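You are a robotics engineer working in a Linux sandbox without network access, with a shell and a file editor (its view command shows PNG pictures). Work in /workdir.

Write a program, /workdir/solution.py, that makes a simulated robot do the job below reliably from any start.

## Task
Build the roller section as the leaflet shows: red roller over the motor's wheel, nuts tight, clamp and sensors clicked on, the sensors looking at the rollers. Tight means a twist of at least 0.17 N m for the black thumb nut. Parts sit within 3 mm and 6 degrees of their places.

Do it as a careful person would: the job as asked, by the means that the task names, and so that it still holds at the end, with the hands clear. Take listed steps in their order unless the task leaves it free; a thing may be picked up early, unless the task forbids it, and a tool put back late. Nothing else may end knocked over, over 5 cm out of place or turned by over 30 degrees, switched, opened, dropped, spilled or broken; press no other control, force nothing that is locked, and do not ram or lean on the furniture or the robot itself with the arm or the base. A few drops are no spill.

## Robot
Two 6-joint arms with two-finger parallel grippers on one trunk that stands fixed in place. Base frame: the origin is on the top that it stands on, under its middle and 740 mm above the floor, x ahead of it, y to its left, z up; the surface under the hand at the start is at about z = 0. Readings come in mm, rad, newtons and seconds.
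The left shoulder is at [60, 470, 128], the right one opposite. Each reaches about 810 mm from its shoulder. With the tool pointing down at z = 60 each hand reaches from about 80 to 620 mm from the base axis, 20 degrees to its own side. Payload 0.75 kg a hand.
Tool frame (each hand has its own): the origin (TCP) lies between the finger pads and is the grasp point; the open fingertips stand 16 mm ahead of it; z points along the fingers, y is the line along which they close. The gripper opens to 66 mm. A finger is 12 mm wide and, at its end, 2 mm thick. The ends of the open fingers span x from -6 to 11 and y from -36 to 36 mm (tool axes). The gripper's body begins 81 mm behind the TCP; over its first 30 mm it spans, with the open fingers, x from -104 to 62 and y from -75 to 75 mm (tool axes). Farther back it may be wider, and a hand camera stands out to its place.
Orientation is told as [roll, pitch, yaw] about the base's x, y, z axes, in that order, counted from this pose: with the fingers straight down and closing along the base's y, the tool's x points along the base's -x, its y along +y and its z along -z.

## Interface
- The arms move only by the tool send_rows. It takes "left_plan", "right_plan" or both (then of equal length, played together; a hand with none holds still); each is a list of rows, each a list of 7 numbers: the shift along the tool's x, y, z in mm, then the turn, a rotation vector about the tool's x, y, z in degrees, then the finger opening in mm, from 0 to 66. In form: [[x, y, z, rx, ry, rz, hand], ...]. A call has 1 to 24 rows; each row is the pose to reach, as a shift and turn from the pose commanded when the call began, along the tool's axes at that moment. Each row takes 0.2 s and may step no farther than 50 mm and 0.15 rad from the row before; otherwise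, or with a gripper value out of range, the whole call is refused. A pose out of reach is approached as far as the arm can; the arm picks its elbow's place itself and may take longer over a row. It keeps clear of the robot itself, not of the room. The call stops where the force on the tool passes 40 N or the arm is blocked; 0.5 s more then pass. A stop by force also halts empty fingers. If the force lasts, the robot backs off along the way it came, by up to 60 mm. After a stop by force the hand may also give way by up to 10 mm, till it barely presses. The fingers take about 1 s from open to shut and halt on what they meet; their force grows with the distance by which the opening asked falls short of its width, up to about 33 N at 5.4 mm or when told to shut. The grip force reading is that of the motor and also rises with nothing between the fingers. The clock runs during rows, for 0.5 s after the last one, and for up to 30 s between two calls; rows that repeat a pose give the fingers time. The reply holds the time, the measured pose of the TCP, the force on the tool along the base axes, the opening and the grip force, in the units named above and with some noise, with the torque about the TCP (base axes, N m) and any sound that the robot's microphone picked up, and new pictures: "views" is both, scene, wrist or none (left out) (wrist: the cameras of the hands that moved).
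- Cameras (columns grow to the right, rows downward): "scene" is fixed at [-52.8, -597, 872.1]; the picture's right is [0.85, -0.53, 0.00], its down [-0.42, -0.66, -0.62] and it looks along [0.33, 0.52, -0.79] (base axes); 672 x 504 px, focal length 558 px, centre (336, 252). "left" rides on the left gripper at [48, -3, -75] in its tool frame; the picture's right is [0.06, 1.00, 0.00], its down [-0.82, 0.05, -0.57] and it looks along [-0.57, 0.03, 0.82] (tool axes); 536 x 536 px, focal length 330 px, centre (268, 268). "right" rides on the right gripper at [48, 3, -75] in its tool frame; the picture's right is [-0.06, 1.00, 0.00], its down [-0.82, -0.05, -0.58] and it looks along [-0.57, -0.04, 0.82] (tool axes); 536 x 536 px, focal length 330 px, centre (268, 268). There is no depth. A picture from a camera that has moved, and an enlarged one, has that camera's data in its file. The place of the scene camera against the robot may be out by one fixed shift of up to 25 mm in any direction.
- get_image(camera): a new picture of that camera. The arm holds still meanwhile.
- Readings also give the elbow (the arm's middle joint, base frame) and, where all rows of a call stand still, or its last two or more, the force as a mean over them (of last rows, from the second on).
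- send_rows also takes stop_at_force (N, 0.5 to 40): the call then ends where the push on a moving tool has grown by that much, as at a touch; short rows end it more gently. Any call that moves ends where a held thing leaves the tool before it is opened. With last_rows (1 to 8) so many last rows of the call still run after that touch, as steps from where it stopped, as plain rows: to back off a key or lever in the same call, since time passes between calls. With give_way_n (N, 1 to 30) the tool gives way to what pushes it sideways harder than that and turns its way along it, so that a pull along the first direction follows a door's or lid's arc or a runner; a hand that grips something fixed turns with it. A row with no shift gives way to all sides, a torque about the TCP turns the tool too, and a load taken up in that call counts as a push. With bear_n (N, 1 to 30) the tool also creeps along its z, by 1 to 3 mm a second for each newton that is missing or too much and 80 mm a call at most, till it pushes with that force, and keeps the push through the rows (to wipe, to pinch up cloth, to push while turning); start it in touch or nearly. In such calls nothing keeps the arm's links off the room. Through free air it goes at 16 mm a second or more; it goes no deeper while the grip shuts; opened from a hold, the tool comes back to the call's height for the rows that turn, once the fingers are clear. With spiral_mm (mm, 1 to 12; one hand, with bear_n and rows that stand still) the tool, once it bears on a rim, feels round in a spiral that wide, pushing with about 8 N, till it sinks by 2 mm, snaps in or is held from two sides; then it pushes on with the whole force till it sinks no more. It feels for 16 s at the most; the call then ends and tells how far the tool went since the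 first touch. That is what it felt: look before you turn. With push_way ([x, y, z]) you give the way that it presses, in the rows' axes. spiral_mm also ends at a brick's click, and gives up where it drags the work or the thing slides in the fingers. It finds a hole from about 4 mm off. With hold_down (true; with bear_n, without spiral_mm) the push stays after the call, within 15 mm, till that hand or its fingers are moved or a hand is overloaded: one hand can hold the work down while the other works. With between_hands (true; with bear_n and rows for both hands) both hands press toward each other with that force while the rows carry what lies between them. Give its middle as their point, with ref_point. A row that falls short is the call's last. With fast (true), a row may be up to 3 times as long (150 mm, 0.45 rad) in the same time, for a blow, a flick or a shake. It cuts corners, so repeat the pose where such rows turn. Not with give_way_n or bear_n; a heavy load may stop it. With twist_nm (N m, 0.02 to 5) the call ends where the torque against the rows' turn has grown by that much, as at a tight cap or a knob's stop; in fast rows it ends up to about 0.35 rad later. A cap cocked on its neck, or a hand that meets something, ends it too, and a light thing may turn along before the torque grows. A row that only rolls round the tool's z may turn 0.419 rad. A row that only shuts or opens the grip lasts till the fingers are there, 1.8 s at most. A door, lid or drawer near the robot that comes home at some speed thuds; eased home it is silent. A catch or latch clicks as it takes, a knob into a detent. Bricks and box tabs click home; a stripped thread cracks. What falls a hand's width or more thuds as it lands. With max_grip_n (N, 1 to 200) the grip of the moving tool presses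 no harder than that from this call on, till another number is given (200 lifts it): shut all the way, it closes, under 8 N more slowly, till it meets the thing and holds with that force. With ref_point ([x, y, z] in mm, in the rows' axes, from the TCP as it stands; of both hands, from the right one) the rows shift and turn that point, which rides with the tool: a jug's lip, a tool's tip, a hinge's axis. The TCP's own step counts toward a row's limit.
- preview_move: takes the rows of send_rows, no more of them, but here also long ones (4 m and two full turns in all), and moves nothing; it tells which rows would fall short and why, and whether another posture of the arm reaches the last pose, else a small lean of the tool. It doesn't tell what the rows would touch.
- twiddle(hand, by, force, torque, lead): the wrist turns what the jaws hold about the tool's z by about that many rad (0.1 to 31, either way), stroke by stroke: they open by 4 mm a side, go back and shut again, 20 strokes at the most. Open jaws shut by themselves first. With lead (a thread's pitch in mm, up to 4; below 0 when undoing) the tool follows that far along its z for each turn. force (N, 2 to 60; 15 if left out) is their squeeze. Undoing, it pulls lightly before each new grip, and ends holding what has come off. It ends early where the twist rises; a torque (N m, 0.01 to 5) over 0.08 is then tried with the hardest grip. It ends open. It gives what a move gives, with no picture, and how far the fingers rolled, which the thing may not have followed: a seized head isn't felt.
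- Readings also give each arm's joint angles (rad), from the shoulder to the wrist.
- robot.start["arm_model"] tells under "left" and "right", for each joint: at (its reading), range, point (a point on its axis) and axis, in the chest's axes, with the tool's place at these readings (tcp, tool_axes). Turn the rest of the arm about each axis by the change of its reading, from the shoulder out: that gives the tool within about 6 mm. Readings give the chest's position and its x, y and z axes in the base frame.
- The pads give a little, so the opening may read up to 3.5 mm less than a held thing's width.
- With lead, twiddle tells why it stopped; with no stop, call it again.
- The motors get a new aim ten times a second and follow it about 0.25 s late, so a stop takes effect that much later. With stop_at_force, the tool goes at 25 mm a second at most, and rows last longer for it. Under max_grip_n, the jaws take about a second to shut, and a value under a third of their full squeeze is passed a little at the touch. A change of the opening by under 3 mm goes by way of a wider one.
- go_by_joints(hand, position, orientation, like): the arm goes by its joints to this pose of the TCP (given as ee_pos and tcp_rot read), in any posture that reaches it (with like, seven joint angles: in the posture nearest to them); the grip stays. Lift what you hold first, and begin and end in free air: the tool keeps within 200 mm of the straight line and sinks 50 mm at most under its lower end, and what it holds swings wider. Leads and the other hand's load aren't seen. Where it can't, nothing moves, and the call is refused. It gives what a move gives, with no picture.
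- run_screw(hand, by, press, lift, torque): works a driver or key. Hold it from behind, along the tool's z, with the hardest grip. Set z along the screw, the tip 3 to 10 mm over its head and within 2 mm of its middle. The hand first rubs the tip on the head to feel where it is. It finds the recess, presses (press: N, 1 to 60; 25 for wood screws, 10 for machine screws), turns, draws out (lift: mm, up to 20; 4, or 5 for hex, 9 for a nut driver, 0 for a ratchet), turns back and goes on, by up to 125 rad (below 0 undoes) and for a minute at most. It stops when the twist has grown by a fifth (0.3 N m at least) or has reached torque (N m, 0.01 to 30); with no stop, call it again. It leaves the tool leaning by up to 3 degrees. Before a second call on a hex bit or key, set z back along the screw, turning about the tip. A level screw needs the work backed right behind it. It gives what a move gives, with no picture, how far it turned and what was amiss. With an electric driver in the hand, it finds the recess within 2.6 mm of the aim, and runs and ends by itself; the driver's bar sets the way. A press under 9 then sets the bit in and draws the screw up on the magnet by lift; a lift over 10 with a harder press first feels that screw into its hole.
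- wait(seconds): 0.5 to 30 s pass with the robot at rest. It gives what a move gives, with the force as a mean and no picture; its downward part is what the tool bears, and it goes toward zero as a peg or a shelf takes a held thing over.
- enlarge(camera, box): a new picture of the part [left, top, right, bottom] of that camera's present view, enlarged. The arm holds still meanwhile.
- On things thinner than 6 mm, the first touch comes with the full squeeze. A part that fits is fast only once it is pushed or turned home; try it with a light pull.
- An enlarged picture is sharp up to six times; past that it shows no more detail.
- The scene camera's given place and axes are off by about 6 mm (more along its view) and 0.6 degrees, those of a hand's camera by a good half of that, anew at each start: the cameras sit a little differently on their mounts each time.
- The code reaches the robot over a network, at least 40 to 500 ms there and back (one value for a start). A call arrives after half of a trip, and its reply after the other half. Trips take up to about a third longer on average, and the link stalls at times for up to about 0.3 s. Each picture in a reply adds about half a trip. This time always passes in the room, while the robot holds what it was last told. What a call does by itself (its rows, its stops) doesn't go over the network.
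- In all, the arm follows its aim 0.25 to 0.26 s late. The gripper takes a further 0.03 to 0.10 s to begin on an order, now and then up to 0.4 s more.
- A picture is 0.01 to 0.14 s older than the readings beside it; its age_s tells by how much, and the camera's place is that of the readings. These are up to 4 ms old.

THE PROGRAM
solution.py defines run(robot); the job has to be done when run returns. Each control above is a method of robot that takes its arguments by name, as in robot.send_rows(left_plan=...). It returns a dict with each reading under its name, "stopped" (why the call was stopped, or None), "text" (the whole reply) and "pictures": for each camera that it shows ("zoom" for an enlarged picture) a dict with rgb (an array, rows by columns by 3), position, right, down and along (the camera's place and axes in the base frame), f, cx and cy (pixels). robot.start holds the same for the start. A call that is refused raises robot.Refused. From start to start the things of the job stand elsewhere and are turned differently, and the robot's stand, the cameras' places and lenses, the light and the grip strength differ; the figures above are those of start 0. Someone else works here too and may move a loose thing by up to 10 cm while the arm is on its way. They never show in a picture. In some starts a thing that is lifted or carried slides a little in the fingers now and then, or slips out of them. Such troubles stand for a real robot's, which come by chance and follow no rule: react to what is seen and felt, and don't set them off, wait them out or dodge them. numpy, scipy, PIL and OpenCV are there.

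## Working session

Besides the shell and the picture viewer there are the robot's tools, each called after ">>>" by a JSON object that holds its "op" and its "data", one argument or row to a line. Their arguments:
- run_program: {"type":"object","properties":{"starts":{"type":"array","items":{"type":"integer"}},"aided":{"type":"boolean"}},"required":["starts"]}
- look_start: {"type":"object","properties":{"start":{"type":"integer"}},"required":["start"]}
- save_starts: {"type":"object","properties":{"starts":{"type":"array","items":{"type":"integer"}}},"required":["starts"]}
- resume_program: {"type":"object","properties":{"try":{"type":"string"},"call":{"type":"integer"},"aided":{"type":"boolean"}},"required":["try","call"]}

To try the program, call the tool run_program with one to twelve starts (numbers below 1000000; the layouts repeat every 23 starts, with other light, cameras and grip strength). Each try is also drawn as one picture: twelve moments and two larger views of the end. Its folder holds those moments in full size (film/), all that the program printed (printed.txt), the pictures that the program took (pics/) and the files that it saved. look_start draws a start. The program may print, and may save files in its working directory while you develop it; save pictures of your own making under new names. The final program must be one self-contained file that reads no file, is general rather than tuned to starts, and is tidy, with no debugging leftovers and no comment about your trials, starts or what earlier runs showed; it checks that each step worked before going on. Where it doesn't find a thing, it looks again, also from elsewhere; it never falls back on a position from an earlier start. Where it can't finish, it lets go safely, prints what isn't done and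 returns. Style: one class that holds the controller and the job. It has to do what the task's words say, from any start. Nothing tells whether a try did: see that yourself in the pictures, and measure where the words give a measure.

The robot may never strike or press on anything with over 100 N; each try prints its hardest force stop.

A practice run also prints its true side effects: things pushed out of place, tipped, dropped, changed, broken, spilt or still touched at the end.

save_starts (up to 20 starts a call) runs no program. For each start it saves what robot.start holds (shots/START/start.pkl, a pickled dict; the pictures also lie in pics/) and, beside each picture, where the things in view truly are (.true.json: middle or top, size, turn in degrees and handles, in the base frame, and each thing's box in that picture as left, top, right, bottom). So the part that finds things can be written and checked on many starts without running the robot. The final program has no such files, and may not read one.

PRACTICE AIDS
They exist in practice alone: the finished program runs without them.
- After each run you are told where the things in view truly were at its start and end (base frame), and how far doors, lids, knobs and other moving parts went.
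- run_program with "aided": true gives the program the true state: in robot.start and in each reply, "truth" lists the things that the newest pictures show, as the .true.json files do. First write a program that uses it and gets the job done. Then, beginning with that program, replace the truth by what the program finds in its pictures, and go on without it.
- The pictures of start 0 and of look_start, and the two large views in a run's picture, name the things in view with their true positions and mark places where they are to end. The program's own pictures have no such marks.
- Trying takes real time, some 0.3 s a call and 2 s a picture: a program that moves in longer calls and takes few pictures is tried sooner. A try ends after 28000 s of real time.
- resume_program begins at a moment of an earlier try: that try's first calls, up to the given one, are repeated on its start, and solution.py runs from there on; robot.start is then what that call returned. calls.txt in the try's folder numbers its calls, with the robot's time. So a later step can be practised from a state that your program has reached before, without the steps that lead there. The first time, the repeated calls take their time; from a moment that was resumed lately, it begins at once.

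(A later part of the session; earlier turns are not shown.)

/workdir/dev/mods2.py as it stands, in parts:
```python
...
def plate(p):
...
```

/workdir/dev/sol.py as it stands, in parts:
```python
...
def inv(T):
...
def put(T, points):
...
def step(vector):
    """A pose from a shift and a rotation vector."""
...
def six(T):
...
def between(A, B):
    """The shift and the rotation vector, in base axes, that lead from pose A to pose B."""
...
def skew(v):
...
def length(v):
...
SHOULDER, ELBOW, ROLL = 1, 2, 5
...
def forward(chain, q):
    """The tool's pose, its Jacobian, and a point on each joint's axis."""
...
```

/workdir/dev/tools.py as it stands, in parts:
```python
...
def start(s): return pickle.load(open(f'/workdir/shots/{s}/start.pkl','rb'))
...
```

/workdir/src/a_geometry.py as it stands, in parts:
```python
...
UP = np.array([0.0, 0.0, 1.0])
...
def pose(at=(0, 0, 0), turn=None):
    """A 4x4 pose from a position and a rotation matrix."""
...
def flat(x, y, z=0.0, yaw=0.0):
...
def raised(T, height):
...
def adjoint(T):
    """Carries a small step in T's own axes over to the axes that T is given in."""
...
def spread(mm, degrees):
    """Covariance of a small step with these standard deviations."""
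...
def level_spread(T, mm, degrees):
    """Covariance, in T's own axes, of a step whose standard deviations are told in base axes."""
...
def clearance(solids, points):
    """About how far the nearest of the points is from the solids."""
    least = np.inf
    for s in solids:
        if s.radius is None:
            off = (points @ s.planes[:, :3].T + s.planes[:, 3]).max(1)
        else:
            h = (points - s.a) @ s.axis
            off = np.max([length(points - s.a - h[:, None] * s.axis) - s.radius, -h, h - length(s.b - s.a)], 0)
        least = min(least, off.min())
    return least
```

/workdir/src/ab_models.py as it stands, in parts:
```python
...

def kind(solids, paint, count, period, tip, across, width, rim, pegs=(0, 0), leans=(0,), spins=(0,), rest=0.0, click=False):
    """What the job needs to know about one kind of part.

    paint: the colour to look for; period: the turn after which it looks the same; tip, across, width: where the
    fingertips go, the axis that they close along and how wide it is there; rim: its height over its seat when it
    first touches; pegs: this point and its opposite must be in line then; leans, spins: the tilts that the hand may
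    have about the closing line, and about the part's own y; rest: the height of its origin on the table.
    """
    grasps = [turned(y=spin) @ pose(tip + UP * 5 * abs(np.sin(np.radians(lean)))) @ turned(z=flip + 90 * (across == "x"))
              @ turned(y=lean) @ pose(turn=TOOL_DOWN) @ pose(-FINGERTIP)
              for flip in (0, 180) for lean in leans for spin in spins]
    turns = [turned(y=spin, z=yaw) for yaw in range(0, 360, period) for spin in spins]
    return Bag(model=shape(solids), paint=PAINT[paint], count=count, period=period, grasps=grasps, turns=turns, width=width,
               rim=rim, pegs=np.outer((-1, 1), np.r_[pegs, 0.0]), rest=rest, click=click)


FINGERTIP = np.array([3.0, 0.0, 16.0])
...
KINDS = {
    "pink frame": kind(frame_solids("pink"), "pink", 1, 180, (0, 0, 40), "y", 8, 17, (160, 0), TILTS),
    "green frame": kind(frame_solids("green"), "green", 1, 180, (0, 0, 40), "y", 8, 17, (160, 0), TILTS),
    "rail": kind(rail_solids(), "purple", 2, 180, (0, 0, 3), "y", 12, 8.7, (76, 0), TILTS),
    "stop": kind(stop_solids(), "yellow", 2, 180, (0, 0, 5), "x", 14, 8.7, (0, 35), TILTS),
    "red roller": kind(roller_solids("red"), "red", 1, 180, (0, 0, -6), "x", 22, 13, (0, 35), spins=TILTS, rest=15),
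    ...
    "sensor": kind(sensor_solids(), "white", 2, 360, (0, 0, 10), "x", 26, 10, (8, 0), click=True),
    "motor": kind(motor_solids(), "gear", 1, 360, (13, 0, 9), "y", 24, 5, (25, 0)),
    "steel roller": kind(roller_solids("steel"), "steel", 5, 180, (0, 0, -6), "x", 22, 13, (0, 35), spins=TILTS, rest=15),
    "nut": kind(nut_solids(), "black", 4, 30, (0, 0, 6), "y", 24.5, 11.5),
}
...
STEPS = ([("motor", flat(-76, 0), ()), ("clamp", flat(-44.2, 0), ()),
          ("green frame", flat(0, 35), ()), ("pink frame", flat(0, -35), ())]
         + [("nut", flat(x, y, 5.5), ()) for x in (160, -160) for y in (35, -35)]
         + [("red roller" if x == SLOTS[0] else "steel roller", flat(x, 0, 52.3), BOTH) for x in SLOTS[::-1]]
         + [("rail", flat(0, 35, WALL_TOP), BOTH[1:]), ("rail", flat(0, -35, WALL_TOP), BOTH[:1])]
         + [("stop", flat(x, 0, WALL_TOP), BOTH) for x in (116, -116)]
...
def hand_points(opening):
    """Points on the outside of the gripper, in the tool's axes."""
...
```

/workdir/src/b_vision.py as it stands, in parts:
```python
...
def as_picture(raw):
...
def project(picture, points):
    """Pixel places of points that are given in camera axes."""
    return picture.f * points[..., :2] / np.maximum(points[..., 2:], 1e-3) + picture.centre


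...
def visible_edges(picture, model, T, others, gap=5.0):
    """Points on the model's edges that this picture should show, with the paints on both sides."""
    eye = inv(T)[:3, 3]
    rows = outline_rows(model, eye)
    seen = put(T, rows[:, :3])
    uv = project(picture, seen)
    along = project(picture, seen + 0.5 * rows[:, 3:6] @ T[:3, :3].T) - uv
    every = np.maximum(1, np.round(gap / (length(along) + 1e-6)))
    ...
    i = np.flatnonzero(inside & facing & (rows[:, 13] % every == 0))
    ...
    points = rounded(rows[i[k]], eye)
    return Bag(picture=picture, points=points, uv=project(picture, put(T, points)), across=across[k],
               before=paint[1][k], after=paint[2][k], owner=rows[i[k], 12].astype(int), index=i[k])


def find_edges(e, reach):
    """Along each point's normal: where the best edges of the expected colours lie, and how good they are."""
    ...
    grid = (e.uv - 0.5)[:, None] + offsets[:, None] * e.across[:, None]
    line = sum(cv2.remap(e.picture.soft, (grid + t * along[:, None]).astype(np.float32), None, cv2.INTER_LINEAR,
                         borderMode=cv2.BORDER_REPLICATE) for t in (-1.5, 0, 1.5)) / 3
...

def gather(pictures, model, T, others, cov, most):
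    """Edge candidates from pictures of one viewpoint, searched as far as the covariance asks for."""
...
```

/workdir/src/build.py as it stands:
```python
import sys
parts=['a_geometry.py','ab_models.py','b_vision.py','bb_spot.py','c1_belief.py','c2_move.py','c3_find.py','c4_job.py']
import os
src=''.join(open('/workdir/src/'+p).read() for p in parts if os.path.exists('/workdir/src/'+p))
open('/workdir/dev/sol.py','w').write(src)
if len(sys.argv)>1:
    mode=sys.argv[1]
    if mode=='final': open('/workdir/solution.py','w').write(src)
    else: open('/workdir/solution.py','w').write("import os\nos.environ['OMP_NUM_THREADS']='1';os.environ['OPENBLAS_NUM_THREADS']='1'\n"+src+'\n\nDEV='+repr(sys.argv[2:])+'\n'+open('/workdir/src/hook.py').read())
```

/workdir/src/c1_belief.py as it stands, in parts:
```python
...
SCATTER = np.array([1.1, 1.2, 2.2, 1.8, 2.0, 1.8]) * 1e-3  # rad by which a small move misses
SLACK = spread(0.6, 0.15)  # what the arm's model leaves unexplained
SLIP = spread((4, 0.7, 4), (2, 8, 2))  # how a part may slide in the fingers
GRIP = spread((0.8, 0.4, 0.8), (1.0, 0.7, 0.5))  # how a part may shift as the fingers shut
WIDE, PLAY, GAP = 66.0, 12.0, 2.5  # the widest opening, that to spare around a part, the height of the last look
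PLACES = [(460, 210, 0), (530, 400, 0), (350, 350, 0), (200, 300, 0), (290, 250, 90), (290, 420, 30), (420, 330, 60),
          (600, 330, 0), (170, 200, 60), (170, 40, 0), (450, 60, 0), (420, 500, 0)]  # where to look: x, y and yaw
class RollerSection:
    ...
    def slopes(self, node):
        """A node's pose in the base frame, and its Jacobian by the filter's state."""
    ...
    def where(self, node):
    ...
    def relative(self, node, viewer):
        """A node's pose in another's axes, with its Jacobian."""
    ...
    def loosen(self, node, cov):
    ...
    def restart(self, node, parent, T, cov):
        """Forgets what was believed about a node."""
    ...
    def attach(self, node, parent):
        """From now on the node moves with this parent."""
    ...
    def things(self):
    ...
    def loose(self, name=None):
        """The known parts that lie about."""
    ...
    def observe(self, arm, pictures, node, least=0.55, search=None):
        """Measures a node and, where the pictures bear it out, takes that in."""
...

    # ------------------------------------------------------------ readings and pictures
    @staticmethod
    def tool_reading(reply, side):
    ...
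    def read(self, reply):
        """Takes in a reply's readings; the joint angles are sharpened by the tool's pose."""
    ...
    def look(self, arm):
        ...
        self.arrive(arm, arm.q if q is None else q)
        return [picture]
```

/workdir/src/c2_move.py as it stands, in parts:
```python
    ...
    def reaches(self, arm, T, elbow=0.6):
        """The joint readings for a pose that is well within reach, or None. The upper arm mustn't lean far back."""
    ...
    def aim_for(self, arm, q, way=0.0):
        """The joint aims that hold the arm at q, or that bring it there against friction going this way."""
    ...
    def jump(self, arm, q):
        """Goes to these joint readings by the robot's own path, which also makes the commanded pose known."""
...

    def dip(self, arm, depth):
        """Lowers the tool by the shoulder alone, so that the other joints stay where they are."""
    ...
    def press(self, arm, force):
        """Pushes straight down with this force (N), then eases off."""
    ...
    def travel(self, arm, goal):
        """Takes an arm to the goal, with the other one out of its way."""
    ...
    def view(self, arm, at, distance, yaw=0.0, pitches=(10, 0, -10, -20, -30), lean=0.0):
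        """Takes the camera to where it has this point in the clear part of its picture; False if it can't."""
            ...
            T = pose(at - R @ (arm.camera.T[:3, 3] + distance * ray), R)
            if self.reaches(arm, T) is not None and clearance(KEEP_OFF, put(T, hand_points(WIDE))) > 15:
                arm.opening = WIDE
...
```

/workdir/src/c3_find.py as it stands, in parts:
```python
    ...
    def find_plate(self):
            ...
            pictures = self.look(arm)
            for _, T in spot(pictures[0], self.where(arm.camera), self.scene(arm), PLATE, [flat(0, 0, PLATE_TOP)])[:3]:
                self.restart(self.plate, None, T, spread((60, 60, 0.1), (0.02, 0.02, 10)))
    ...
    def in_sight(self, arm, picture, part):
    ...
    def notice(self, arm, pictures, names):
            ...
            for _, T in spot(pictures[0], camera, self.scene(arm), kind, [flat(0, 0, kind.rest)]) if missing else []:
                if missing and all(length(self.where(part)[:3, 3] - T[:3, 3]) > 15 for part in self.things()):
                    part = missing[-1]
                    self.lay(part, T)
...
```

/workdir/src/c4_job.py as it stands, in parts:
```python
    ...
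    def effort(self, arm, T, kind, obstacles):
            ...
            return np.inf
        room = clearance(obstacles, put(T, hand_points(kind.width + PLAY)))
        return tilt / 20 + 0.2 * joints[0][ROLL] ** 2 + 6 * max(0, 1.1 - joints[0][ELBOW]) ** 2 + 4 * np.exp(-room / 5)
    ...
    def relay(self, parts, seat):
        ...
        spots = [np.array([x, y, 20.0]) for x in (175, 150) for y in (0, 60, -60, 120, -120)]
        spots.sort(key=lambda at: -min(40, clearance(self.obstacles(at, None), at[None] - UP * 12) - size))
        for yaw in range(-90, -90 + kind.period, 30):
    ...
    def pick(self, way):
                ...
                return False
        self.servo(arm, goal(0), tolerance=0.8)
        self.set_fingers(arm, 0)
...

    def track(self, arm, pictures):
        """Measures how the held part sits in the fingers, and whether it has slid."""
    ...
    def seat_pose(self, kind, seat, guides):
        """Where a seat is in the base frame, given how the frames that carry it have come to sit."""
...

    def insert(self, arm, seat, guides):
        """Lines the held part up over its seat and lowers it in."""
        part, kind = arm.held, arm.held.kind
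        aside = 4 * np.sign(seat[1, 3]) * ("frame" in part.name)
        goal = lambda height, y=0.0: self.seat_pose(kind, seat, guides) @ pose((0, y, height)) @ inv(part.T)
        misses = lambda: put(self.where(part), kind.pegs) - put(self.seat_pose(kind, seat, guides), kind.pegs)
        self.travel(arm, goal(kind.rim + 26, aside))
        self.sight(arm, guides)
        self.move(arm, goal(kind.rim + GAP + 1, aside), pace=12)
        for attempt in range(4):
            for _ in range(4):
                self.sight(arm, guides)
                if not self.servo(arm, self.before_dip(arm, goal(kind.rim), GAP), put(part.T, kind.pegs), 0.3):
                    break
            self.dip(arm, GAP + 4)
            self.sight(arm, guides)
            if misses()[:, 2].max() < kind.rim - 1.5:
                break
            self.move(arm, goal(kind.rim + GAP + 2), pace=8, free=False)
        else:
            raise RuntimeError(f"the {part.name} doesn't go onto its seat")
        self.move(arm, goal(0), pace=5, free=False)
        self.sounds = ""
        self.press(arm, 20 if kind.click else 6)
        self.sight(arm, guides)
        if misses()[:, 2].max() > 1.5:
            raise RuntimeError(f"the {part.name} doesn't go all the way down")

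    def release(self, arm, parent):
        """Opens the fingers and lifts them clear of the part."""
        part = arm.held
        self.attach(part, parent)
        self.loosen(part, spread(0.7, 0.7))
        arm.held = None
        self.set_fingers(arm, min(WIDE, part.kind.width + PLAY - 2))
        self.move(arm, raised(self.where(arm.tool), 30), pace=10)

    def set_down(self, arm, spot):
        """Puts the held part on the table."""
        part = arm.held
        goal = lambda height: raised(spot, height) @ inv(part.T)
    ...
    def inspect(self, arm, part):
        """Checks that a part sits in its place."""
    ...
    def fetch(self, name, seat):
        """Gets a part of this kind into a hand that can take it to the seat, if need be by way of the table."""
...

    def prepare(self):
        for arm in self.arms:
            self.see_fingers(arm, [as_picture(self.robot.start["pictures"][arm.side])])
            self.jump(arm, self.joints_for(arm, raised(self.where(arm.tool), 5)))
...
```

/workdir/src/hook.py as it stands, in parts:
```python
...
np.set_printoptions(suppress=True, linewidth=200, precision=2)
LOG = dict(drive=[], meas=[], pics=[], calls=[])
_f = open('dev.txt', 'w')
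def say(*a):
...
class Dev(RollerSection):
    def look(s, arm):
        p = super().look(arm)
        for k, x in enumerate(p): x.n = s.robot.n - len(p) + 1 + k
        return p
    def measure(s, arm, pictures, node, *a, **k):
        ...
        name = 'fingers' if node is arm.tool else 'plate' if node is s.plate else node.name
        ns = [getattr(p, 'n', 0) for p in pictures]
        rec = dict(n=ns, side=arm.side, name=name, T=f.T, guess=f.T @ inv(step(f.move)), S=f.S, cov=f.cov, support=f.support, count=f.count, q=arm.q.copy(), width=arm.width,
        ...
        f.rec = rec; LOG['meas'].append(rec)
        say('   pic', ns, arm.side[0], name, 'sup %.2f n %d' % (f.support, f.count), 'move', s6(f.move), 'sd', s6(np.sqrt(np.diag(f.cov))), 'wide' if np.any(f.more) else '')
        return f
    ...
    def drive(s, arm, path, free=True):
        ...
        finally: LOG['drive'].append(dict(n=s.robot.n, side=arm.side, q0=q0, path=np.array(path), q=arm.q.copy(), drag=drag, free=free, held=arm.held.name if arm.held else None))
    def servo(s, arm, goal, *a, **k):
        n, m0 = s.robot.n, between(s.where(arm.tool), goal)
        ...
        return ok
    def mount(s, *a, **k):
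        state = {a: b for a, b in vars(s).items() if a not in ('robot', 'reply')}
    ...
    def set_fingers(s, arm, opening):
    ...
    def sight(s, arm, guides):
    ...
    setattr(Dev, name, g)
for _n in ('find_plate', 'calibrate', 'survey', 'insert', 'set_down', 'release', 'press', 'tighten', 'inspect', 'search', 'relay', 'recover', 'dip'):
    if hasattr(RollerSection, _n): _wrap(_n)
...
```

```bash
cd /workdir/src; python - <<'E'
import re
def sub(path, old, new, count=1):
    s=open(path).read()
    assert old in s, (path, old[:60])
    open(path,'w').write(s.replace(old,new,count))

# ---- vision: one picture per fit, with a swelling term
s=open('b_vision.py').read()
a=s.index('def gather(')
s=s[:a]+'''def gather(picture, model, T, others, cov, most):
    """Edge candidates, searched as far as the covariance asks for. A seventh slope lets the outline swell."""
    e = visible_edges(picture, model, T, others)
    if len(e.uv) < 3:
        return None
    seen = put(T, e.points)
    scale = picture.f / seen[:, 2:]
    pull = np.c_[e.across, -(e.across * seen[:, :2]).sum(1) / seen[:, 2]] * scale @ T[:3, :3]
    e.slopes = np.c_[pull, np.cross(e.points, pull), e.outward[:, None] * np.hypot(0.25, 0.1 * scale)]
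    e.blur = np.hypot(0.5, 0.1 * scale[:, 0])
    doubt = np.sqrt(((e.slopes @ cov) * e.slopes).sum(1))
    find_edges(picture, e, int(np.clip(2.5 * np.percentile(doubt, 80) + 3, 4, most)))
    return e


def settle(e, steps, lean, information, widths):
    """Robust least squares from several starting steps at once, with a shrinking tolerance."""
    outer = (e.slopes[:, :, None] * e.slopes[:, None]).reshape(-1, 49)
    worth = min(1.0, 60 / len(e.blur))
    for width in widths:
        tolerance = np.hypot(e.blur, width)
        miss = e.offset - (steps @ e.slopes.T)[..., None]
        belief = e.quality * np.exp(-0.5 * (miss / tolerance[:, None]) ** 2)
        total = belief.sum(2)
        weight = worth * total / (total + 0.15) / tolerance ** 2
        miss = (belief * miss).sum(2) / (total + 1e-9)
        normal = (weight @ outer).reshape(-1, 7, 7)
        pull = (weight * miss) @ e.slopes - (steps + lean) @ information
        steps = steps + np.linalg.solve(normal + information, pull[..., None])[..., 0]
    merit = worth * np.log(total + 0.15).sum(1) - 0.5 * (((steps + lean) @ information) * (steps + lean)).sum(1)
    k = merit.argmax()
    return steps[k], normal[k], total[k]


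def fit(picture, model, guess, cov, others=(), search=None):
    """The pose of a model in camera axes, from its edges and a guess with this covariance.

    Its support is the share of the expected edges that were found; search narrows where they are sought.
    """
    T, information = guess, block_diag(np.linalg.inv(cov), 1)
    doubt = np.linalg.inv(information if search is None else information + block_diag(np.linalg.inv(search), 0))
    draws = np.random.default_rng(0).standard_normal((40, 7))
    result = Bag(T=guess, cov=cov, support=0.0, count=0)
    for most, tries, rounds in ((40, 40, 9), (14, 8, 6), (6, 0, 2)):
        e = gather(picture, model, T, others, doubt, most)
        if e is None:
            break
        wide = np.sqrt(np.median(((e.slopes @ doubt) * e.slopes).sum(1)))
        starts = np.vstack([np.zeros(7), draws[:tries] @ np.linalg.cholesky(doubt).T])
        widths = np.r_[np.geomspace(np.clip(0.6 * wide, 0.6, 10), 0.5, rounds), 0, 0, 0]
        move, normal, total = settle(e, starts, np.r_[six(inv(guess) @ T), 0], information, widths)
        T, after = T @ step(move[:6]), np.linalg.inv(normal + information)
        doubt = doubt * 0.06 + after
        support = (e.sure * np.clip(total / 0.25, 0, 1)).sum() / (e.sure.sum() + 3)
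        result = Bag(T=T, cov=after[:6, :6], support=support, count=int(e.sure.sum()), swell=move[6])
    return result


'''
s=s.replace('''    return Bag(picture=picture, points=points, uv=project(picture, put(T, points)), across=across[k],
               before=paint[1][k], after=paint[2][k], owner=rows[i[k], 12].astype(int), index=i[k])''','''    mine = (solid[1:3, k] >= 0) & (solid[1:3, k] < len(model.solids))
    return Bag(points=points, uv=project(picture, put(T, points)), across=across[k], before=paint[1][k],
               after=paint[2][k], outward=1.0 * mine[0] - mine[1], index=i[k])''')
s=s.replace('def find_edges(e, reach):','def find_edges(picture, e, reach):').replace('e.picture.soft','picture.soft')
open('b_vision.py','w').write(s)
for p in ('c1_belief.py','c3_find.py','c4_job.py'):
    s=open(p).read()
    s=s.replace('pictures[0]','picture')
    s=re.sub(r'(?<!")pictures(?!")','picture',s)
    s=s.replace('return [picture]','return picture').replace('[as_picture(self.robot.start["pictures"][arm.side])]','as_picture(self.robot.start["pictures"][arm.side])')
    s=s.replace('readings and picture\n','readings and pictures\n').replace("model to picture,","model to a picture,").replace("where the picture bear it","where the picture bears it")
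    open(p,'w').write(s)
sub('hook.py','''        for k, x in enumerate(p): x.n = s.robot.n - len(p) + 1 + k
''','''        p.n = s.robot.n
''')
sub('hook.py',"ns = [getattr(p, 'n', 0) for p in pictures]","ns = [getattr(pictures, 'n', 0)]")
sub('hook.py',"'wide' if np.any(f.more) else '')","'sw %.1f' % getattr(f, 'swell', 0), 'wide' if np.any(f.more) else '')")

# ---- servo
s=open('c2_move.py').read()
a,b=s.index('    def servo('),s.index('    def dip(')
s=s[:a]+'''    def servo(self, arm, goal, points=((0, 0, 0),), tolerance=0.4, gap=0.0):
        """Lines these points of the tool up with where they are at the goal, which a dip by the gap then reaches.

        Small moves scatter, so it uses few joints and goes on till one comes out well. Returns their number.
        """
        arms = np.asarray(points, float) @ goal[:3, :3].T
        rows = [np.c_[np.eye(3), -skew(r)] / [[tolerance], [tolerance], [1.5]] / np.sqrt(len(arms)) for r in arms]
        rows = np.vstack(rows + [np.c_[np.zeros((3, 3)), np.eye(3) / np.radians(1.5)]])
        for count in range(14):
            J = forward(arm.chain, arm.q)[1]
            swing, height = J[:, SHOULDER] / J[2, SHOULDER], np.eye(6)[2]
            W = np.vstack([rows - np.outer(rows @ swing, height), height / 1.8])
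            miss = W @ (between(self.where(arm.tool), goal) + gap * swing)
            if length(miss) < 1 + 0.04 * count:
                break
            options = []
            for chosen in list(itertools.product((False, True), repeat=6))[1:]:
                j, change = np.flatnonzero(chosen), np.zeros(6)
                A = W @ J[:, j]
                change[j] = np.linalg.lstsq(A, miss, rcond=None)[0]
                options.append((length(A @ change[j] - miss) ** 2 + 0.5 * ((A * SCATTER[j]) ** 2).sum(), change))
            self.drive(arm, [arm.q + min(options, key=lambda option: option[0])[1]])
        return count

'''+s[b:]
open('c2_move.py','w').write(s)
E
grep -n "picture" c1_belief.py c3_find.py | head -50; grep -n "twiddle" -r ../runs/*/calls.txt | head -3
```

```text
c1_belief.py:39:        arm.mount = inv(self.tool_reading(start, side)) @ as_picture(start["pictures"][side]).told
c1_belief.py:106:    def measure(self, arm, picture, node, more=0.0, search=None):
c1_belief.py:107:        """Fits a node's model to a picture, where the filter expects it; more widens that expectation."""
c1_belief.py:114:        found = fit(picture, model, T, S, others, search)
c1_belief.py:131:    def observe(self, arm, picture, node, least=0.55, search=None):
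c1_belief.py:132:        """Measures a node and, where the picture bears it out, takes that in."""
c1_belief.py:133:        found = self.measure(arm, picture, node, search=search)
c1_belief.py:138:    # ------------------------------------------------------------ readings and pictures
c1_belief.py:170:        """A new picture of the hand's camera."""
c1_belief.py:171:        picture = as_picture(self.robot.get_image(camera=arm.side)["pictures"][arm.side])
c1_belief.py:172:        q = backward(arm.chain, picture.told @ inv(arm.mount), arm.q)
c1_belief.py:174:        return picture
c3_find.py:2:    def see_fingers(self, arm, picture):
c3_find.py:4:        return self.observe(arm, picture, arm.tool, 0.65)
c3_find.py:11:            picture = self.look(arm)
c3_find.py:12:            for _, T in spot(picture, self.where(arm.camera), self.scene(arm), PLATE, [flat(0, 0, PLATE_TOP)])[:3]:
c3_find.py:14:                if self.observe(arm, picture, self.plate, 0.75, spread(8, 3)):
c3_find.py:27:                picture = self.look(arm)
c3_find.py:29:                    self.see_fingers(arm, picture)
c3_find.py:30:                good += self.observe(arm, picture, self.plate, 0.7)
c3_find.py:39:    def in_sight(self, arm, picture, part):
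c3_find.py:41:        return in_sight(picture, part.kind.model, T, self.scene(arm, part))
c3_find.py:43:    def notice(self, arm, picture, names):
c3_find.py:44:        """Adds the parts of these kinds that a picture shows and that aren't known yet."""
c3_find.py:48:            for _, T in spot(picture, camera, self.scene(arm), kind, [flat(0, 0, kind.rest)]) if missing else []:
c3_find.py:52:                    found = self.measure(arm, picture, part) if self.in_sight(arm, picture, part) > 0.75 else None
c3_find.py:57:    def review(self, arm, picture):
c3_find.py:58:        """Forgets the loose parts that a picture should show but doesn't, and looks for them."""
c3_find.py:60:            if self.in_sight(arm, picture, part) > 0.75:
c3_find.py:62:                part.known = self.observe(arm, picture, part, 0.5)
c3_find.py:63:        self.notice(arm, picture, KINDS)
```

```bash
cd /workdir/src; python - <<'E'
import re
def sub(path, old, new, count=1):
    s=open(path).read()
    assert old in s, (path, old[:60])
    open(path,'w').write(s.replace(old,new,count))
sub('a_geometry.py','''    """About how far the nearest of the points is from the solids."""
    least = np.inf
''','''    """About how far each of the points is from the solids."""
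    least = np.full(len(points), np.inf)
''')
sub('a_geometry.py','least = min(least, off.min())','least = np.minimum(least, off)')
sub('c2_move.py','put(T, hand_points(WIDE))) > 15','put(T, hand_points(WIDE))).min() > 15')
sub('c4_job.py','hand_points(kind.width + PLAY)))','hand_points(kind.width + PLAY))).min()')
sub('c4_job.py','at[None] - UP * 12) - size','at[None] - UP * 12)[0] - size')
sub('c3_find.py','''                if missing and all(length(self.where(part)[:3, 3] - T[:3, 3]) > 15 for part in self.things()):
''','''                if missing and not self.taken(kind, T):
''')
sub('c3_find.py','''    def notice(''','''    def taken(self, kind, T):
        """Whether a part of this kind at this pose would be where a known one is."""
        points = put(T, kind.model.rows[::10, :3])
        return any((clearance(part.kind.model.solids, put(inv(self.where(part)), points)) < 3).mean() > 0.25
                   for part in self.parts if part.known)

    def notice(''')
sub('c3_find.py','''        """Forgets the loose parts that a picture should show but doesn't, and looks for them."""
        for part in self.loose():
            if self.in_sight(arm, picture, part) > 0.75:
''','''        """Forgets the loose parts that a picture should show from near by but doesn't, and looks for them."""
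        for part in self.loose():
            if self.relative(part, arm.camera)[0][2, 3] < 230 and self.in_sight(arm, picture, part) > 0.75:
''')
sub('c1_belief.py','GRIP = spread((0.8, 0.4, 0.8), (1.0, 0.7, 0.5))  # how a part may shift as the fingers shut','GRIP = spread(0.3, (1.0, 1.0, 0.5))  # how a part may settle in the fingers as it is lifted')
sub('c1_belief.py','PLACES = [','''NUDGES = [(0, 0), (0, 0), (0.7, 0), (-0.7, 0), (0, 0.6), (0, -0.6), (0, 0), (1.4, 0), (-1.4, 0),
          (0.8, 0.8), (-0.8, -0.8), (0.8, -0.8), (-0.8, 0.8)]  # where to feel for a seat, along the tool's x and y
PLACES = [''')
s=open('c4_job.py').read()
a,b=s.index('        self.servo(arm, goal(0), tolerance=0.8)'),s.index('    def track(')
s=s[:a]+'''        self.servo(arm, goal(0), tolerance=0.7)
        arm.held, part.home = part, part.T
        self.set_fingers(arm, 0)
        if not self.grips(arm):
            raise RuntimeError(f"the {part.name} isn't gripped as it should be")
        self.loosen(part, level_spread(part.T, (1.5, 1.5, 0.1), (0.3, 0.3, 2)))
        self.observe(arm, self.look(arm), part, 0.4)
        self.attach(part, arm.tool)
        self.loosen(part, adjoint(grasp) @ GRIP @ adjoint(grasp).T)
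        return True

    def grips(self, arm):
        return arm.opening == 0 and -4.5 < arm.width - arm.held.kind.width < 2.5

'''+s[b:]
a,b=s.index('    def insert('),s.index('    def release(')
s=s[:a]+'''    def insert(self, arm, seat, guides):
        """Lines the held part up over its seat and dips it, here and there if need be, till it goes in."""
        part, kind = arm.held, arm.held.kind
        aside = 4 * np.sign(seat[1, 3]) * ("frame" in part.name)
        goal = lambda height, y=0.0: self.seat_pose(kind, seat, guides) @ pose((0, y, height)) @ inv(part.T)
        heights = lambda: put(inv(self.seat_pose(kind, seat, guides)) @ self.where(part), kind.pegs)[:, 2]
        self.travel(arm, goal(kind.rim + 26, aside))
        self.sight(arm, guides)
        self.move(arm, goal(kind.rim + GAP + 1, aside), pace=12)
        for nudge in NUDGES:
            for _ in range(2):
                self.sight(arm, guides)
                target = flat(*goal(0)[:2, :2] @ nudge) @ goal(kind.rim)
                far = length(between(self.where(arm.tool), target)[:2]) > 2
                self.servo(arm, target, put(part.T, kind.pegs), 0.35, GAP)
                if not far:
                    break
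            self.dip(arm, heights().mean() - kind.rim + 3.5)
            self.loosen(arm.tool, SLACK / 4)
            self.sight(arm, guides)
            if heights().max() < kind.rim - 1.5 or part.name == "nut":
                break
            self.dip(arm, heights().min() - kind.rim - GAP)
            self.loosen(arm.tool, SLACK / 4)
        else:
            raise RuntimeError(f"the {part.name} doesn't go onto its seat")
        if part.name == "nut":
            return
        self.move(arm, goal(0), pace=5, free=False)
        self.sounds = ""
        self.press(arm, 20 if kind.click else 6)
        self.loosen(arm.tool, SLACK / 4)
        self.sight(arm, guides)
        if heights().max() > 1.5:
            raise RuntimeError(f"the {part.name} doesn't go all the way down")

    def tighten(self, arm):
        """Runs the held nut down its stud and tightens it."""
        part = arm.held
        self.attach(part, self.plate)
        arm.held = None
        for _ in range(4):
            self.read(self.robot.twiddle(hand=arm.side, by=31, force=15, torque=0.25, lead=1))
            if self.reply["stopped"]:
                break
        arm.aim, arm.opening = forward(arm.chain, self.aim_for(arm, arm.q))[0], arm.width
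        self.move(arm, raised(self.where(arm.tool), 30), pace=10)
        self.jump(arm, arm.q)
        self.restart(part, self.plate, part.seat, spread((0.3, 0.3, 4), (0.5, 0.5, 10)))

'''+s[b:]
a,b=s.index('    def mount('),s.index('    def prepare(')
s=s[:a]+'''    def free_hands(self):
        """Puts back what a hand still holds, or looks for what it has lost."""
        for arm in self.arms:
            part = arm.held
            if part and self.grips(arm) and part.parent is arm.tool:
                self.set_down(arm, part.home)
            elif part:
                arm.held, part.known = None, False
                self.set_fingers(arm, min(WIDE, part.kind.width + PLAY))
                at = self.where(arm.tool)[:3, 3] * (1, 1, 0)
                self.move(arm, raised(self.where(arm.tool), 30), pace=15)
                if self.view(arm, at, 240):
                    self.notice(arm, self.look(arm), [part.name])

    def mount(self, name, seat, carriers):
        guides = [part for part in self.parts if part.name in carriers]
        for left in range(3, -1, -1):
            try:
                self.free_hands()
                arm = self.fetch(name, self.seat_pose(KINDS[name], seat, guides))
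                part = arm.held
                self.insert(arm, seat, guides)
                part.seat = seat
                if name == "nut":
                    self.tighten(arm)
                else:
                    self.release(arm, self.plate)
                break
            except RuntimeError:
                if not left:
                    raise
        self.inspect(arm, part)

'''+s[b:]
open('c4_job.py','w').write(s)
sub('ab_models.py','(13, 0, 9), "y", 24, 5, (25, 0))','(11, 0, 9), "y", 24, 5, (40, 0))')
sub('ab_models.py','(0, 0, 6), "y", 24.5, 11.5)','(-2, 0, 6), "y", 24.5, 11.5)')
sub('hook.py',"'relay', 'recover', 'dip')","'relay', 'free_hands', 'dip', 'fetch')")
E
cat > experiments.py <<'E'
def steps(job, *which):
    if not job.plate.known: job.prepare()
    for k in [k for w in which for k in range(int(w.split('-')[0]), int(w.split('-')[-1]) + 1)]:
        job.done = k
        name, seat, carriers = STEPS[k]
        if any(p.seat is None for p in job.parts if p.name in carriers): continue
        try: job.mount(*STEPS[k]); print(k, end=' ')
        except RuntimeError as e:
            say('FAILED', k, e); print('[%d %s]' % (k, e), end=' ')
            if name == 'nut' or 'frame' in name: break
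    job.free_hands()
    job.done += 1
    pickle.dump({a: b for a, b in vars(job).items() if a not in ('robot', 'reply')}, open('state_%d.pkl' % job.done, 'wb'))
E
grep -n "nut" ab_models.py; python build.py dev steps 0-4; cd ../dev; python -c "import sol"
```

```text
49:def nut_solids():
116:    "nut": kind(nut_solids(), "black", 4, 30, (-2, 0, 6), "y", 24.5, 11.5),
123:         + [("nut", flat(x, y, 5.5), ()) for x in (160, -160) for y in (35, -35)]
```

```bash
cd /workdir/src; python - <<'E'
def sub(path, old, new, count=1):
    s=open(path).read()
    assert old in s, (path, old[:60])
    open(path,'w').write(s.replace(old,new,count))
sub('ab_models.py','rest=0.0, click=False):','rest=0.0, click=False, pad=3.0):')
sub('ab_models.py','@ pose(-FINGERTIP)','@ pose((-pad, 0, -FINGERTIP[2]))')
sub('ab_models.py','(-2, 0, 6), "y", 24.5, 11.5)','(0, 0, 6), "y", 24.5, 11.5, pad=0.5)')
sub('c4_job.py','for left in range(3, -1, -1):','for left in range(TRIES - 1, -1, -1):')
sub('c1_belief.py','NUDGES = [','TRIES = 4\nNUDGES = [')
sub('experiments.py',"            if name == 'nut' or 'frame' in name: break\n","")
sub('hook.py',"LOG = dict(","TRIES = 2; NUDGES = NUDGES[:6]\nLOG = dict(")
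E
python build.py dev steps 0-4 8 13-19
```

```text
(no output)
```

>>> {"op": "run_program", "data": {
  "starts": [0,2,3,4]
}}

```text
start 0: the program ran to its end; ended at 1263 s after 617 calls; force stops 0; side effects: none; picture: runs/014_start0/film.png
truly, at the start (base frame, mm): gear motor middle [176.0, -264.0, 20.0], turned -73.0 degrees; pink side frame middle [488.0, 209.0, 35.0], turned -88.0 degrees; green side frame middle [471.0, -161.0, 35.0], turned -92.0 degrees; red drive roller middle [329.0, 386.0, 15.0], turned -105.0 degrees; steel roller middle [246.0, 461.0, 15.0], turned -105.0 degrees; steel roller middle [233.0, 413.0, 15.0], turned -105.0 degrees; steel roller middle [219.0, 365.0, 15.0], turned -105.0 degrees; steel roller middle [342.0, 434.0, 15.0], turned -105.0 degrees; steel roller middle [316.0, 338.0, 15.0], turned -105.0 degrees; guide rail middle [276.0, 269.0, 6.0], turned -8.0 degrees; end stop middle [497.0, 509.0, 9.0], turned -93.0 degrees; guide rail middle [320.0, -181.0, 6.0], turned -7.0 degrees; end stop middle [503.0, -376.0, 9.0], turned -95.0 degrees; motor clamp middle [208.0, -378.0, 18.0], turned -110.0 degrees; black thumb nut middle [417.0, -237.0, 8.0], turned 81.0 degrees; black thumb nut middle [401.0, -285.0, 8.0], turned 60.0 degrees
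truly, at the end (base frame, mm): gear motor middle [153.0, -1.0, 20.0], turned -90.0 degrees; pink side frame middle [486.0, 211.0, 35.0], turned -88.0 degrees; green side frame middle [469.0, -159.0, 35.0], turned -92.0 degrees; red drive roller middle [329.0, 386.0, 15.0], turned -105.0 degrees; steel roller middle [246.0, 461.0, 15.0], turned -105.0 degrees; steel roller middle [233.0, 413.0, 15.0], turned -105.0 degrees; steel roller middle [219.0, 365.0, 15.0], turned -105.0 degrees; steel roller middle [342.0, 434.0, 15.0], turned -105.0 degrees; steel roller middle [316.0, 338.0, 15.0], turned -105.0 degrees; guide rail middle [276.0, 269.0, 6.0], turned -8.0 degrees; end stop middle [497.0, 509.0, 9.0], turned -93.0 degrees; guide rail middle [320.0, -181.0, 6.0], turned -7.0 degrees; end stop middle [503.0, -376.0, 9.0], turned -95.0 degrees; motor clamp middle [208.0, -378.0, 18.0], turned -110.0 degrees; black thumb nut middle [417.0, -237.0, 8.0], turned 81.0 degrees; black thumb nut middle [320.0, -120.0, 35.0], turned 83.0 degrees
[0 the motor doesn't go onto its seat] [1 the clamp is out of reach] [2 the right arm can't reach there] [3 the pink frame doesn't go onto its seat] [4 the nut isn't seen in its place] [18 the plate can't be made out] [19 the sensor is out of reach]

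start 2: the program ran to its end; ended at 1482 s after 916 calls; force stops 0; side effects: none; picture: runs/014_start2/film.png
truly, at the start (base frame, mm): gear motor middle [128.0, -186.0, 20.0], turned -103.0 degrees; pink side frame middle [489.0, 214.0, 35.0], turned -91.0 degrees; green side frame middle [481.0, -171.0, 35.0], turned -94.0 degrees; red drive roller middle [350.0, 447.0, 15.0], turned -77.0 degrees; steel roller middle [242.0, 473.0, 15.0], turned -77.0 degrees; steel roller middle [253.0, 424.0, 15.0], turned -77.0 degrees; steel roller middle [264.0, 375.0, 15.0], turned -77.0 degrees; steel roller middle [339.0, 496.0, 15.0], turned -77.0 degrees; steel roller middle [362.0, 398.0, 15.0], turned -77.0 degrees; guide rail middle [298.0, 267.0, 6.0], turned -2.0 degrees; guide rail middle [309.0, -184.0, 6.0], turned 0.0 degrees; end stop middle [420.0, -426.0, 9.0], turned -88.0 degrees; black thumb nut middle [424.0, -223.0, 8.0], turned 67.0 degrees; black thumb nut middle [315.0, -338.0, 8.0], turned 68.0 degrees; black thumb nut middle [216.0, -267.0, 8.0], turned 113.0 degrees; end sensor middle [265.0, -246.0, 14.0], turned -93.0 degrees
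truly, at the end (base frame, mm): gear motor middle [153.0, -1.0, 20.0], turned -90.0 degrees; pink side frame middle [269.0, 41.0, 51.0], turned -90.0 degrees; green side frame middle [339.0, 39.0, 51.0], turned -90.0 degrees; red drive roller middle [304.0, 135.0, 68.0], turned -91.0 degrees; steel roller middle [303.0, -55.0, 68.0], turned -92.0 degrees; steel roller middle [253.0, 424.0, 15.0], turned -77.0 degrees; steel roller middle [264.0, 376.0, 15.0], turned -77.0 degrees; steel roller middle [339.0, 496.0, 15.0], turned -77.0 degrees; steel roller middle [362.0, 398.0, 15.0], turned -77.0 degrees; guide rail middle [339.0, 38.0, 82.0], turned -90.0 degrees; end stop middle [304.0, 155.0, 85.0], turned -91.0 degrees; guide rail middle [269.0, 41.0, 82.0], turned 90.0 degrees; end stop middle [305.0, -76.0, 85.0], turned -91.0 degrees; black thumb nut middle [424.0, -223.0, 8.0], turned 67.0 degrees; black thumb nut middle [424.0, -277.0, 8.0], turned 65.0 degrees; black thumb nut middle [304.0, -107.0, 26.0], turned 56.0 degrees
[0 the motor doesn't go onto its seat] [1 the clamp is out of reach] 2 3 [4 the nut isn't seen in its place] 8 13 14 15 16 17 18 [19 the sensor is out of reach]

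start 3: the program ran to its end; ended at 845 s after 505 calls; force stops 0; side effects: rs green is still touched; picture: runs/014_start3/film.png
truly, at the start (base frame, mm): gear motor middle [153.0, -186.0, 20.0], turned -72.0 degrees; pink side frame middle [472.0, 263.0, 35.0], turned -92.0 degrees; green side frame middle [474.0, -126.0, 35.0], turned -93.0 degrees; red drive roller middle [355.0, 437.0, 15.0], turned -62.0 degrees; steel roller middle [243.0, 435.0, 15.0], turned -62.0 degrees; steel roller middle [266.0, 391.0, 15.0], turned -62.0 degrees; steel roller middle [290.0, 346.0, 15.0], turned -62.0 degrees; steel roller middle [332.0, 481.0, 15.0], turned -62.0 degrees; steel roller middle [378.0, 393.0, 15.0], turned -62.0 degrees; guide rail middle [302.0, 283.0, 6.0], turned -1.0 degrees; end stop middle [589.0, 463.0, 9.0], turned -74.0 degrees; guide rail middle [321.0, -194.0, 6.0], turned -1.0 degrees; end stop middle [521.0, -343.0, 9.0], turned -118.0 degrees; black thumb nut middle [392.0, -243.0, 8.0], turned 106.0 degrees; black thumb nut middle [445.0, -342.0, 8.0], turned 80.0 degrees; black thumb nut middle [423.0, -421.0, 8.0], turned 110.0 degrees
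truly, at the end (base frame, mm): gear motor middle [152.0, 2.0, 20.0], turned -91.0 degrees; pink side frame middle [472.0, 263.0, 35.0], turned -92.0 degrees; green side frame middle [338.0, 38.0, 78.0], turned -90.0 degrees; red drive roller middle [355.0, 437.0, 15.0], turned -62.0 degrees; steel roller middle [243.0, 435.0, 15.0], turned -62.0 degrees; steel roller middle [266.0, 391.0, 15.0], turned -62.0 degrees; steel roller middle [290.0, 346.0, 15.0], turned -62.0 degrees; steel roller middle [332.0, 481.0, 15.0], turned -62.0 degrees; steel roller middle [378.0, 393.0, 15.0], turned -62.0 degrees; guide rail middle [302.0, 283.0, 6.0], turned -1.0 degrees; end stop middle [589.0, 463.0, 9.0], turned -74.0 degrees; guide rail middle [321.0, -194.0, 6.0], turned -1.0 degrees; end stop middle [521.0, -343.0, 9.0], turned -118.0 degrees; motor clamp middle [230.0, -403.0, 18.0], turned -121.0 degrees; black thumb nut middle [392.0, -243.0, 8.0], turned 106.0 degrees; black thumb nut middle [445.0, -342.0, 8.0], turned 80.0 degrees
[0 the motor doesn't go onto its seat] [1 the clamp is out of reach] [2 the right arm can't reach there] [3 the right arm can't reach there] [4 the right arm can't reach there] [18 the right arm can't reach there] [19 the right arm can't reach there] ^^^^^^^^^^^
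  File "solution.py", line 974, in move
    path += self.line(arm, path[-1], A, B, pace)
            ~~~~~~~~~^^^^^^^^^^^^^^^^^^^^^^^^^^^
  File "solution.py", line 958, in line
    raise RuntimeError(f"the {arm.side} arm can't reach there")
RuntimeError: the right arm can't reach there

start 4: the program ran to its end; ended at 1760 s after 935 calls; force stops 0; side effects: none; picture: runs/014_start4/film.png
truly, at the start (base frame, mm): gear motor middle [152.0, -233.0, 20.0], turned -73.0 degrees; pink side frame middle [484.0, 265.0, 35.0], turned -93.0 degrees; green side frame middle [483.0, -147.0, 35.0], turned -93.0 degrees; red drive roller middle [348.0, 426.0, 15.0], turned -84.0 degrees; steel roller middle [243.0, 465.0, 15.0], turned -84.0 degrees; steel roller middle [248.0, 415.0, 15.0], turned -84.0 degrees; steel roller middle [254.0, 366.0, 15.0], turned -84.0 degrees; steel roller middle [342.0, 476.0, 15.0], turned -84.0 degrees; steel roller middle [353.0, 377.0, 15.0], turned -84.0 degrees; guide rail middle [301.0, 267.0, 6.0], turned 8.0 degrees; end stop middle [480.0, 520.0, 9.0], turned -70.0 degrees; guide rail middle [304.0, -226.0, 6.0], turned -3.0 degrees; end stop middle [593.0, -294.0, 9.0], turned -100.0 degrees; motor clamp middle [301.0, -420.0, 18.0], turned -62.0 degrees; black thumb nut middle [345.0, -175.0, 8.0], turned 92.0 degrees; black thumb nut middle [301.0, -354.0, 8.0], turned 86.0 degrees
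truly, at the end (base frame, mm): gear motor middle [156.0, 4.0, 20.0], turned -90.0 degrees; pink side frame middle [483.0, 275.0, 35.0], turned -93.0 degrees; green side frame middle [339.0, 41.0, 51.0], turned -90.0 degrees; red drive roller middle [348.0, 426.0, 15.0], turned -84.0 degrees; steel roller middle [243.0, 465.0, 15.0], turned -84.0 degrees; steel roller middle [248.0, 415.0, 15.0], turned -84.0 degrees; steel roller middle [254.0, 366.0, 15.0], turned -84.0 degrees; steel roller middle [342.0, 476.0, 15.0], turned -84.0 degrees; steel roller middle [353.0, 377.0, 15.0], turned -84.0 degrees; guide rail middle [298.0, 268.0, 6.0], turned 8.0 degrees; end stop middle [480.0, 520.0, 9.0], turned -70.0 degrees; guide rail middle [304.0, -226.0, 6.0], turned -3.0 degrees; end stop middle [593.0, -294.0, 9.0], turned -100.0 degrees; motor clamp middle [301.0, -420.0, 18.0], turned -62.0 degrees; black thumb nut middle [345.0, -175.0, 8.0], turned 92.0 degrees; black thumb nut middle [301.0, -354.0, 8.0], turned 86.0 degrees
[0 the motor doesn't go all the way down] [1 the clamp is out of reach] 2 [3 the pink frame doesn't go onto its seat] [4 the nut isn't seen in its place] [14 the rail doesn't go onto its seat] 18 [19 the sensor is out of reach]
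```

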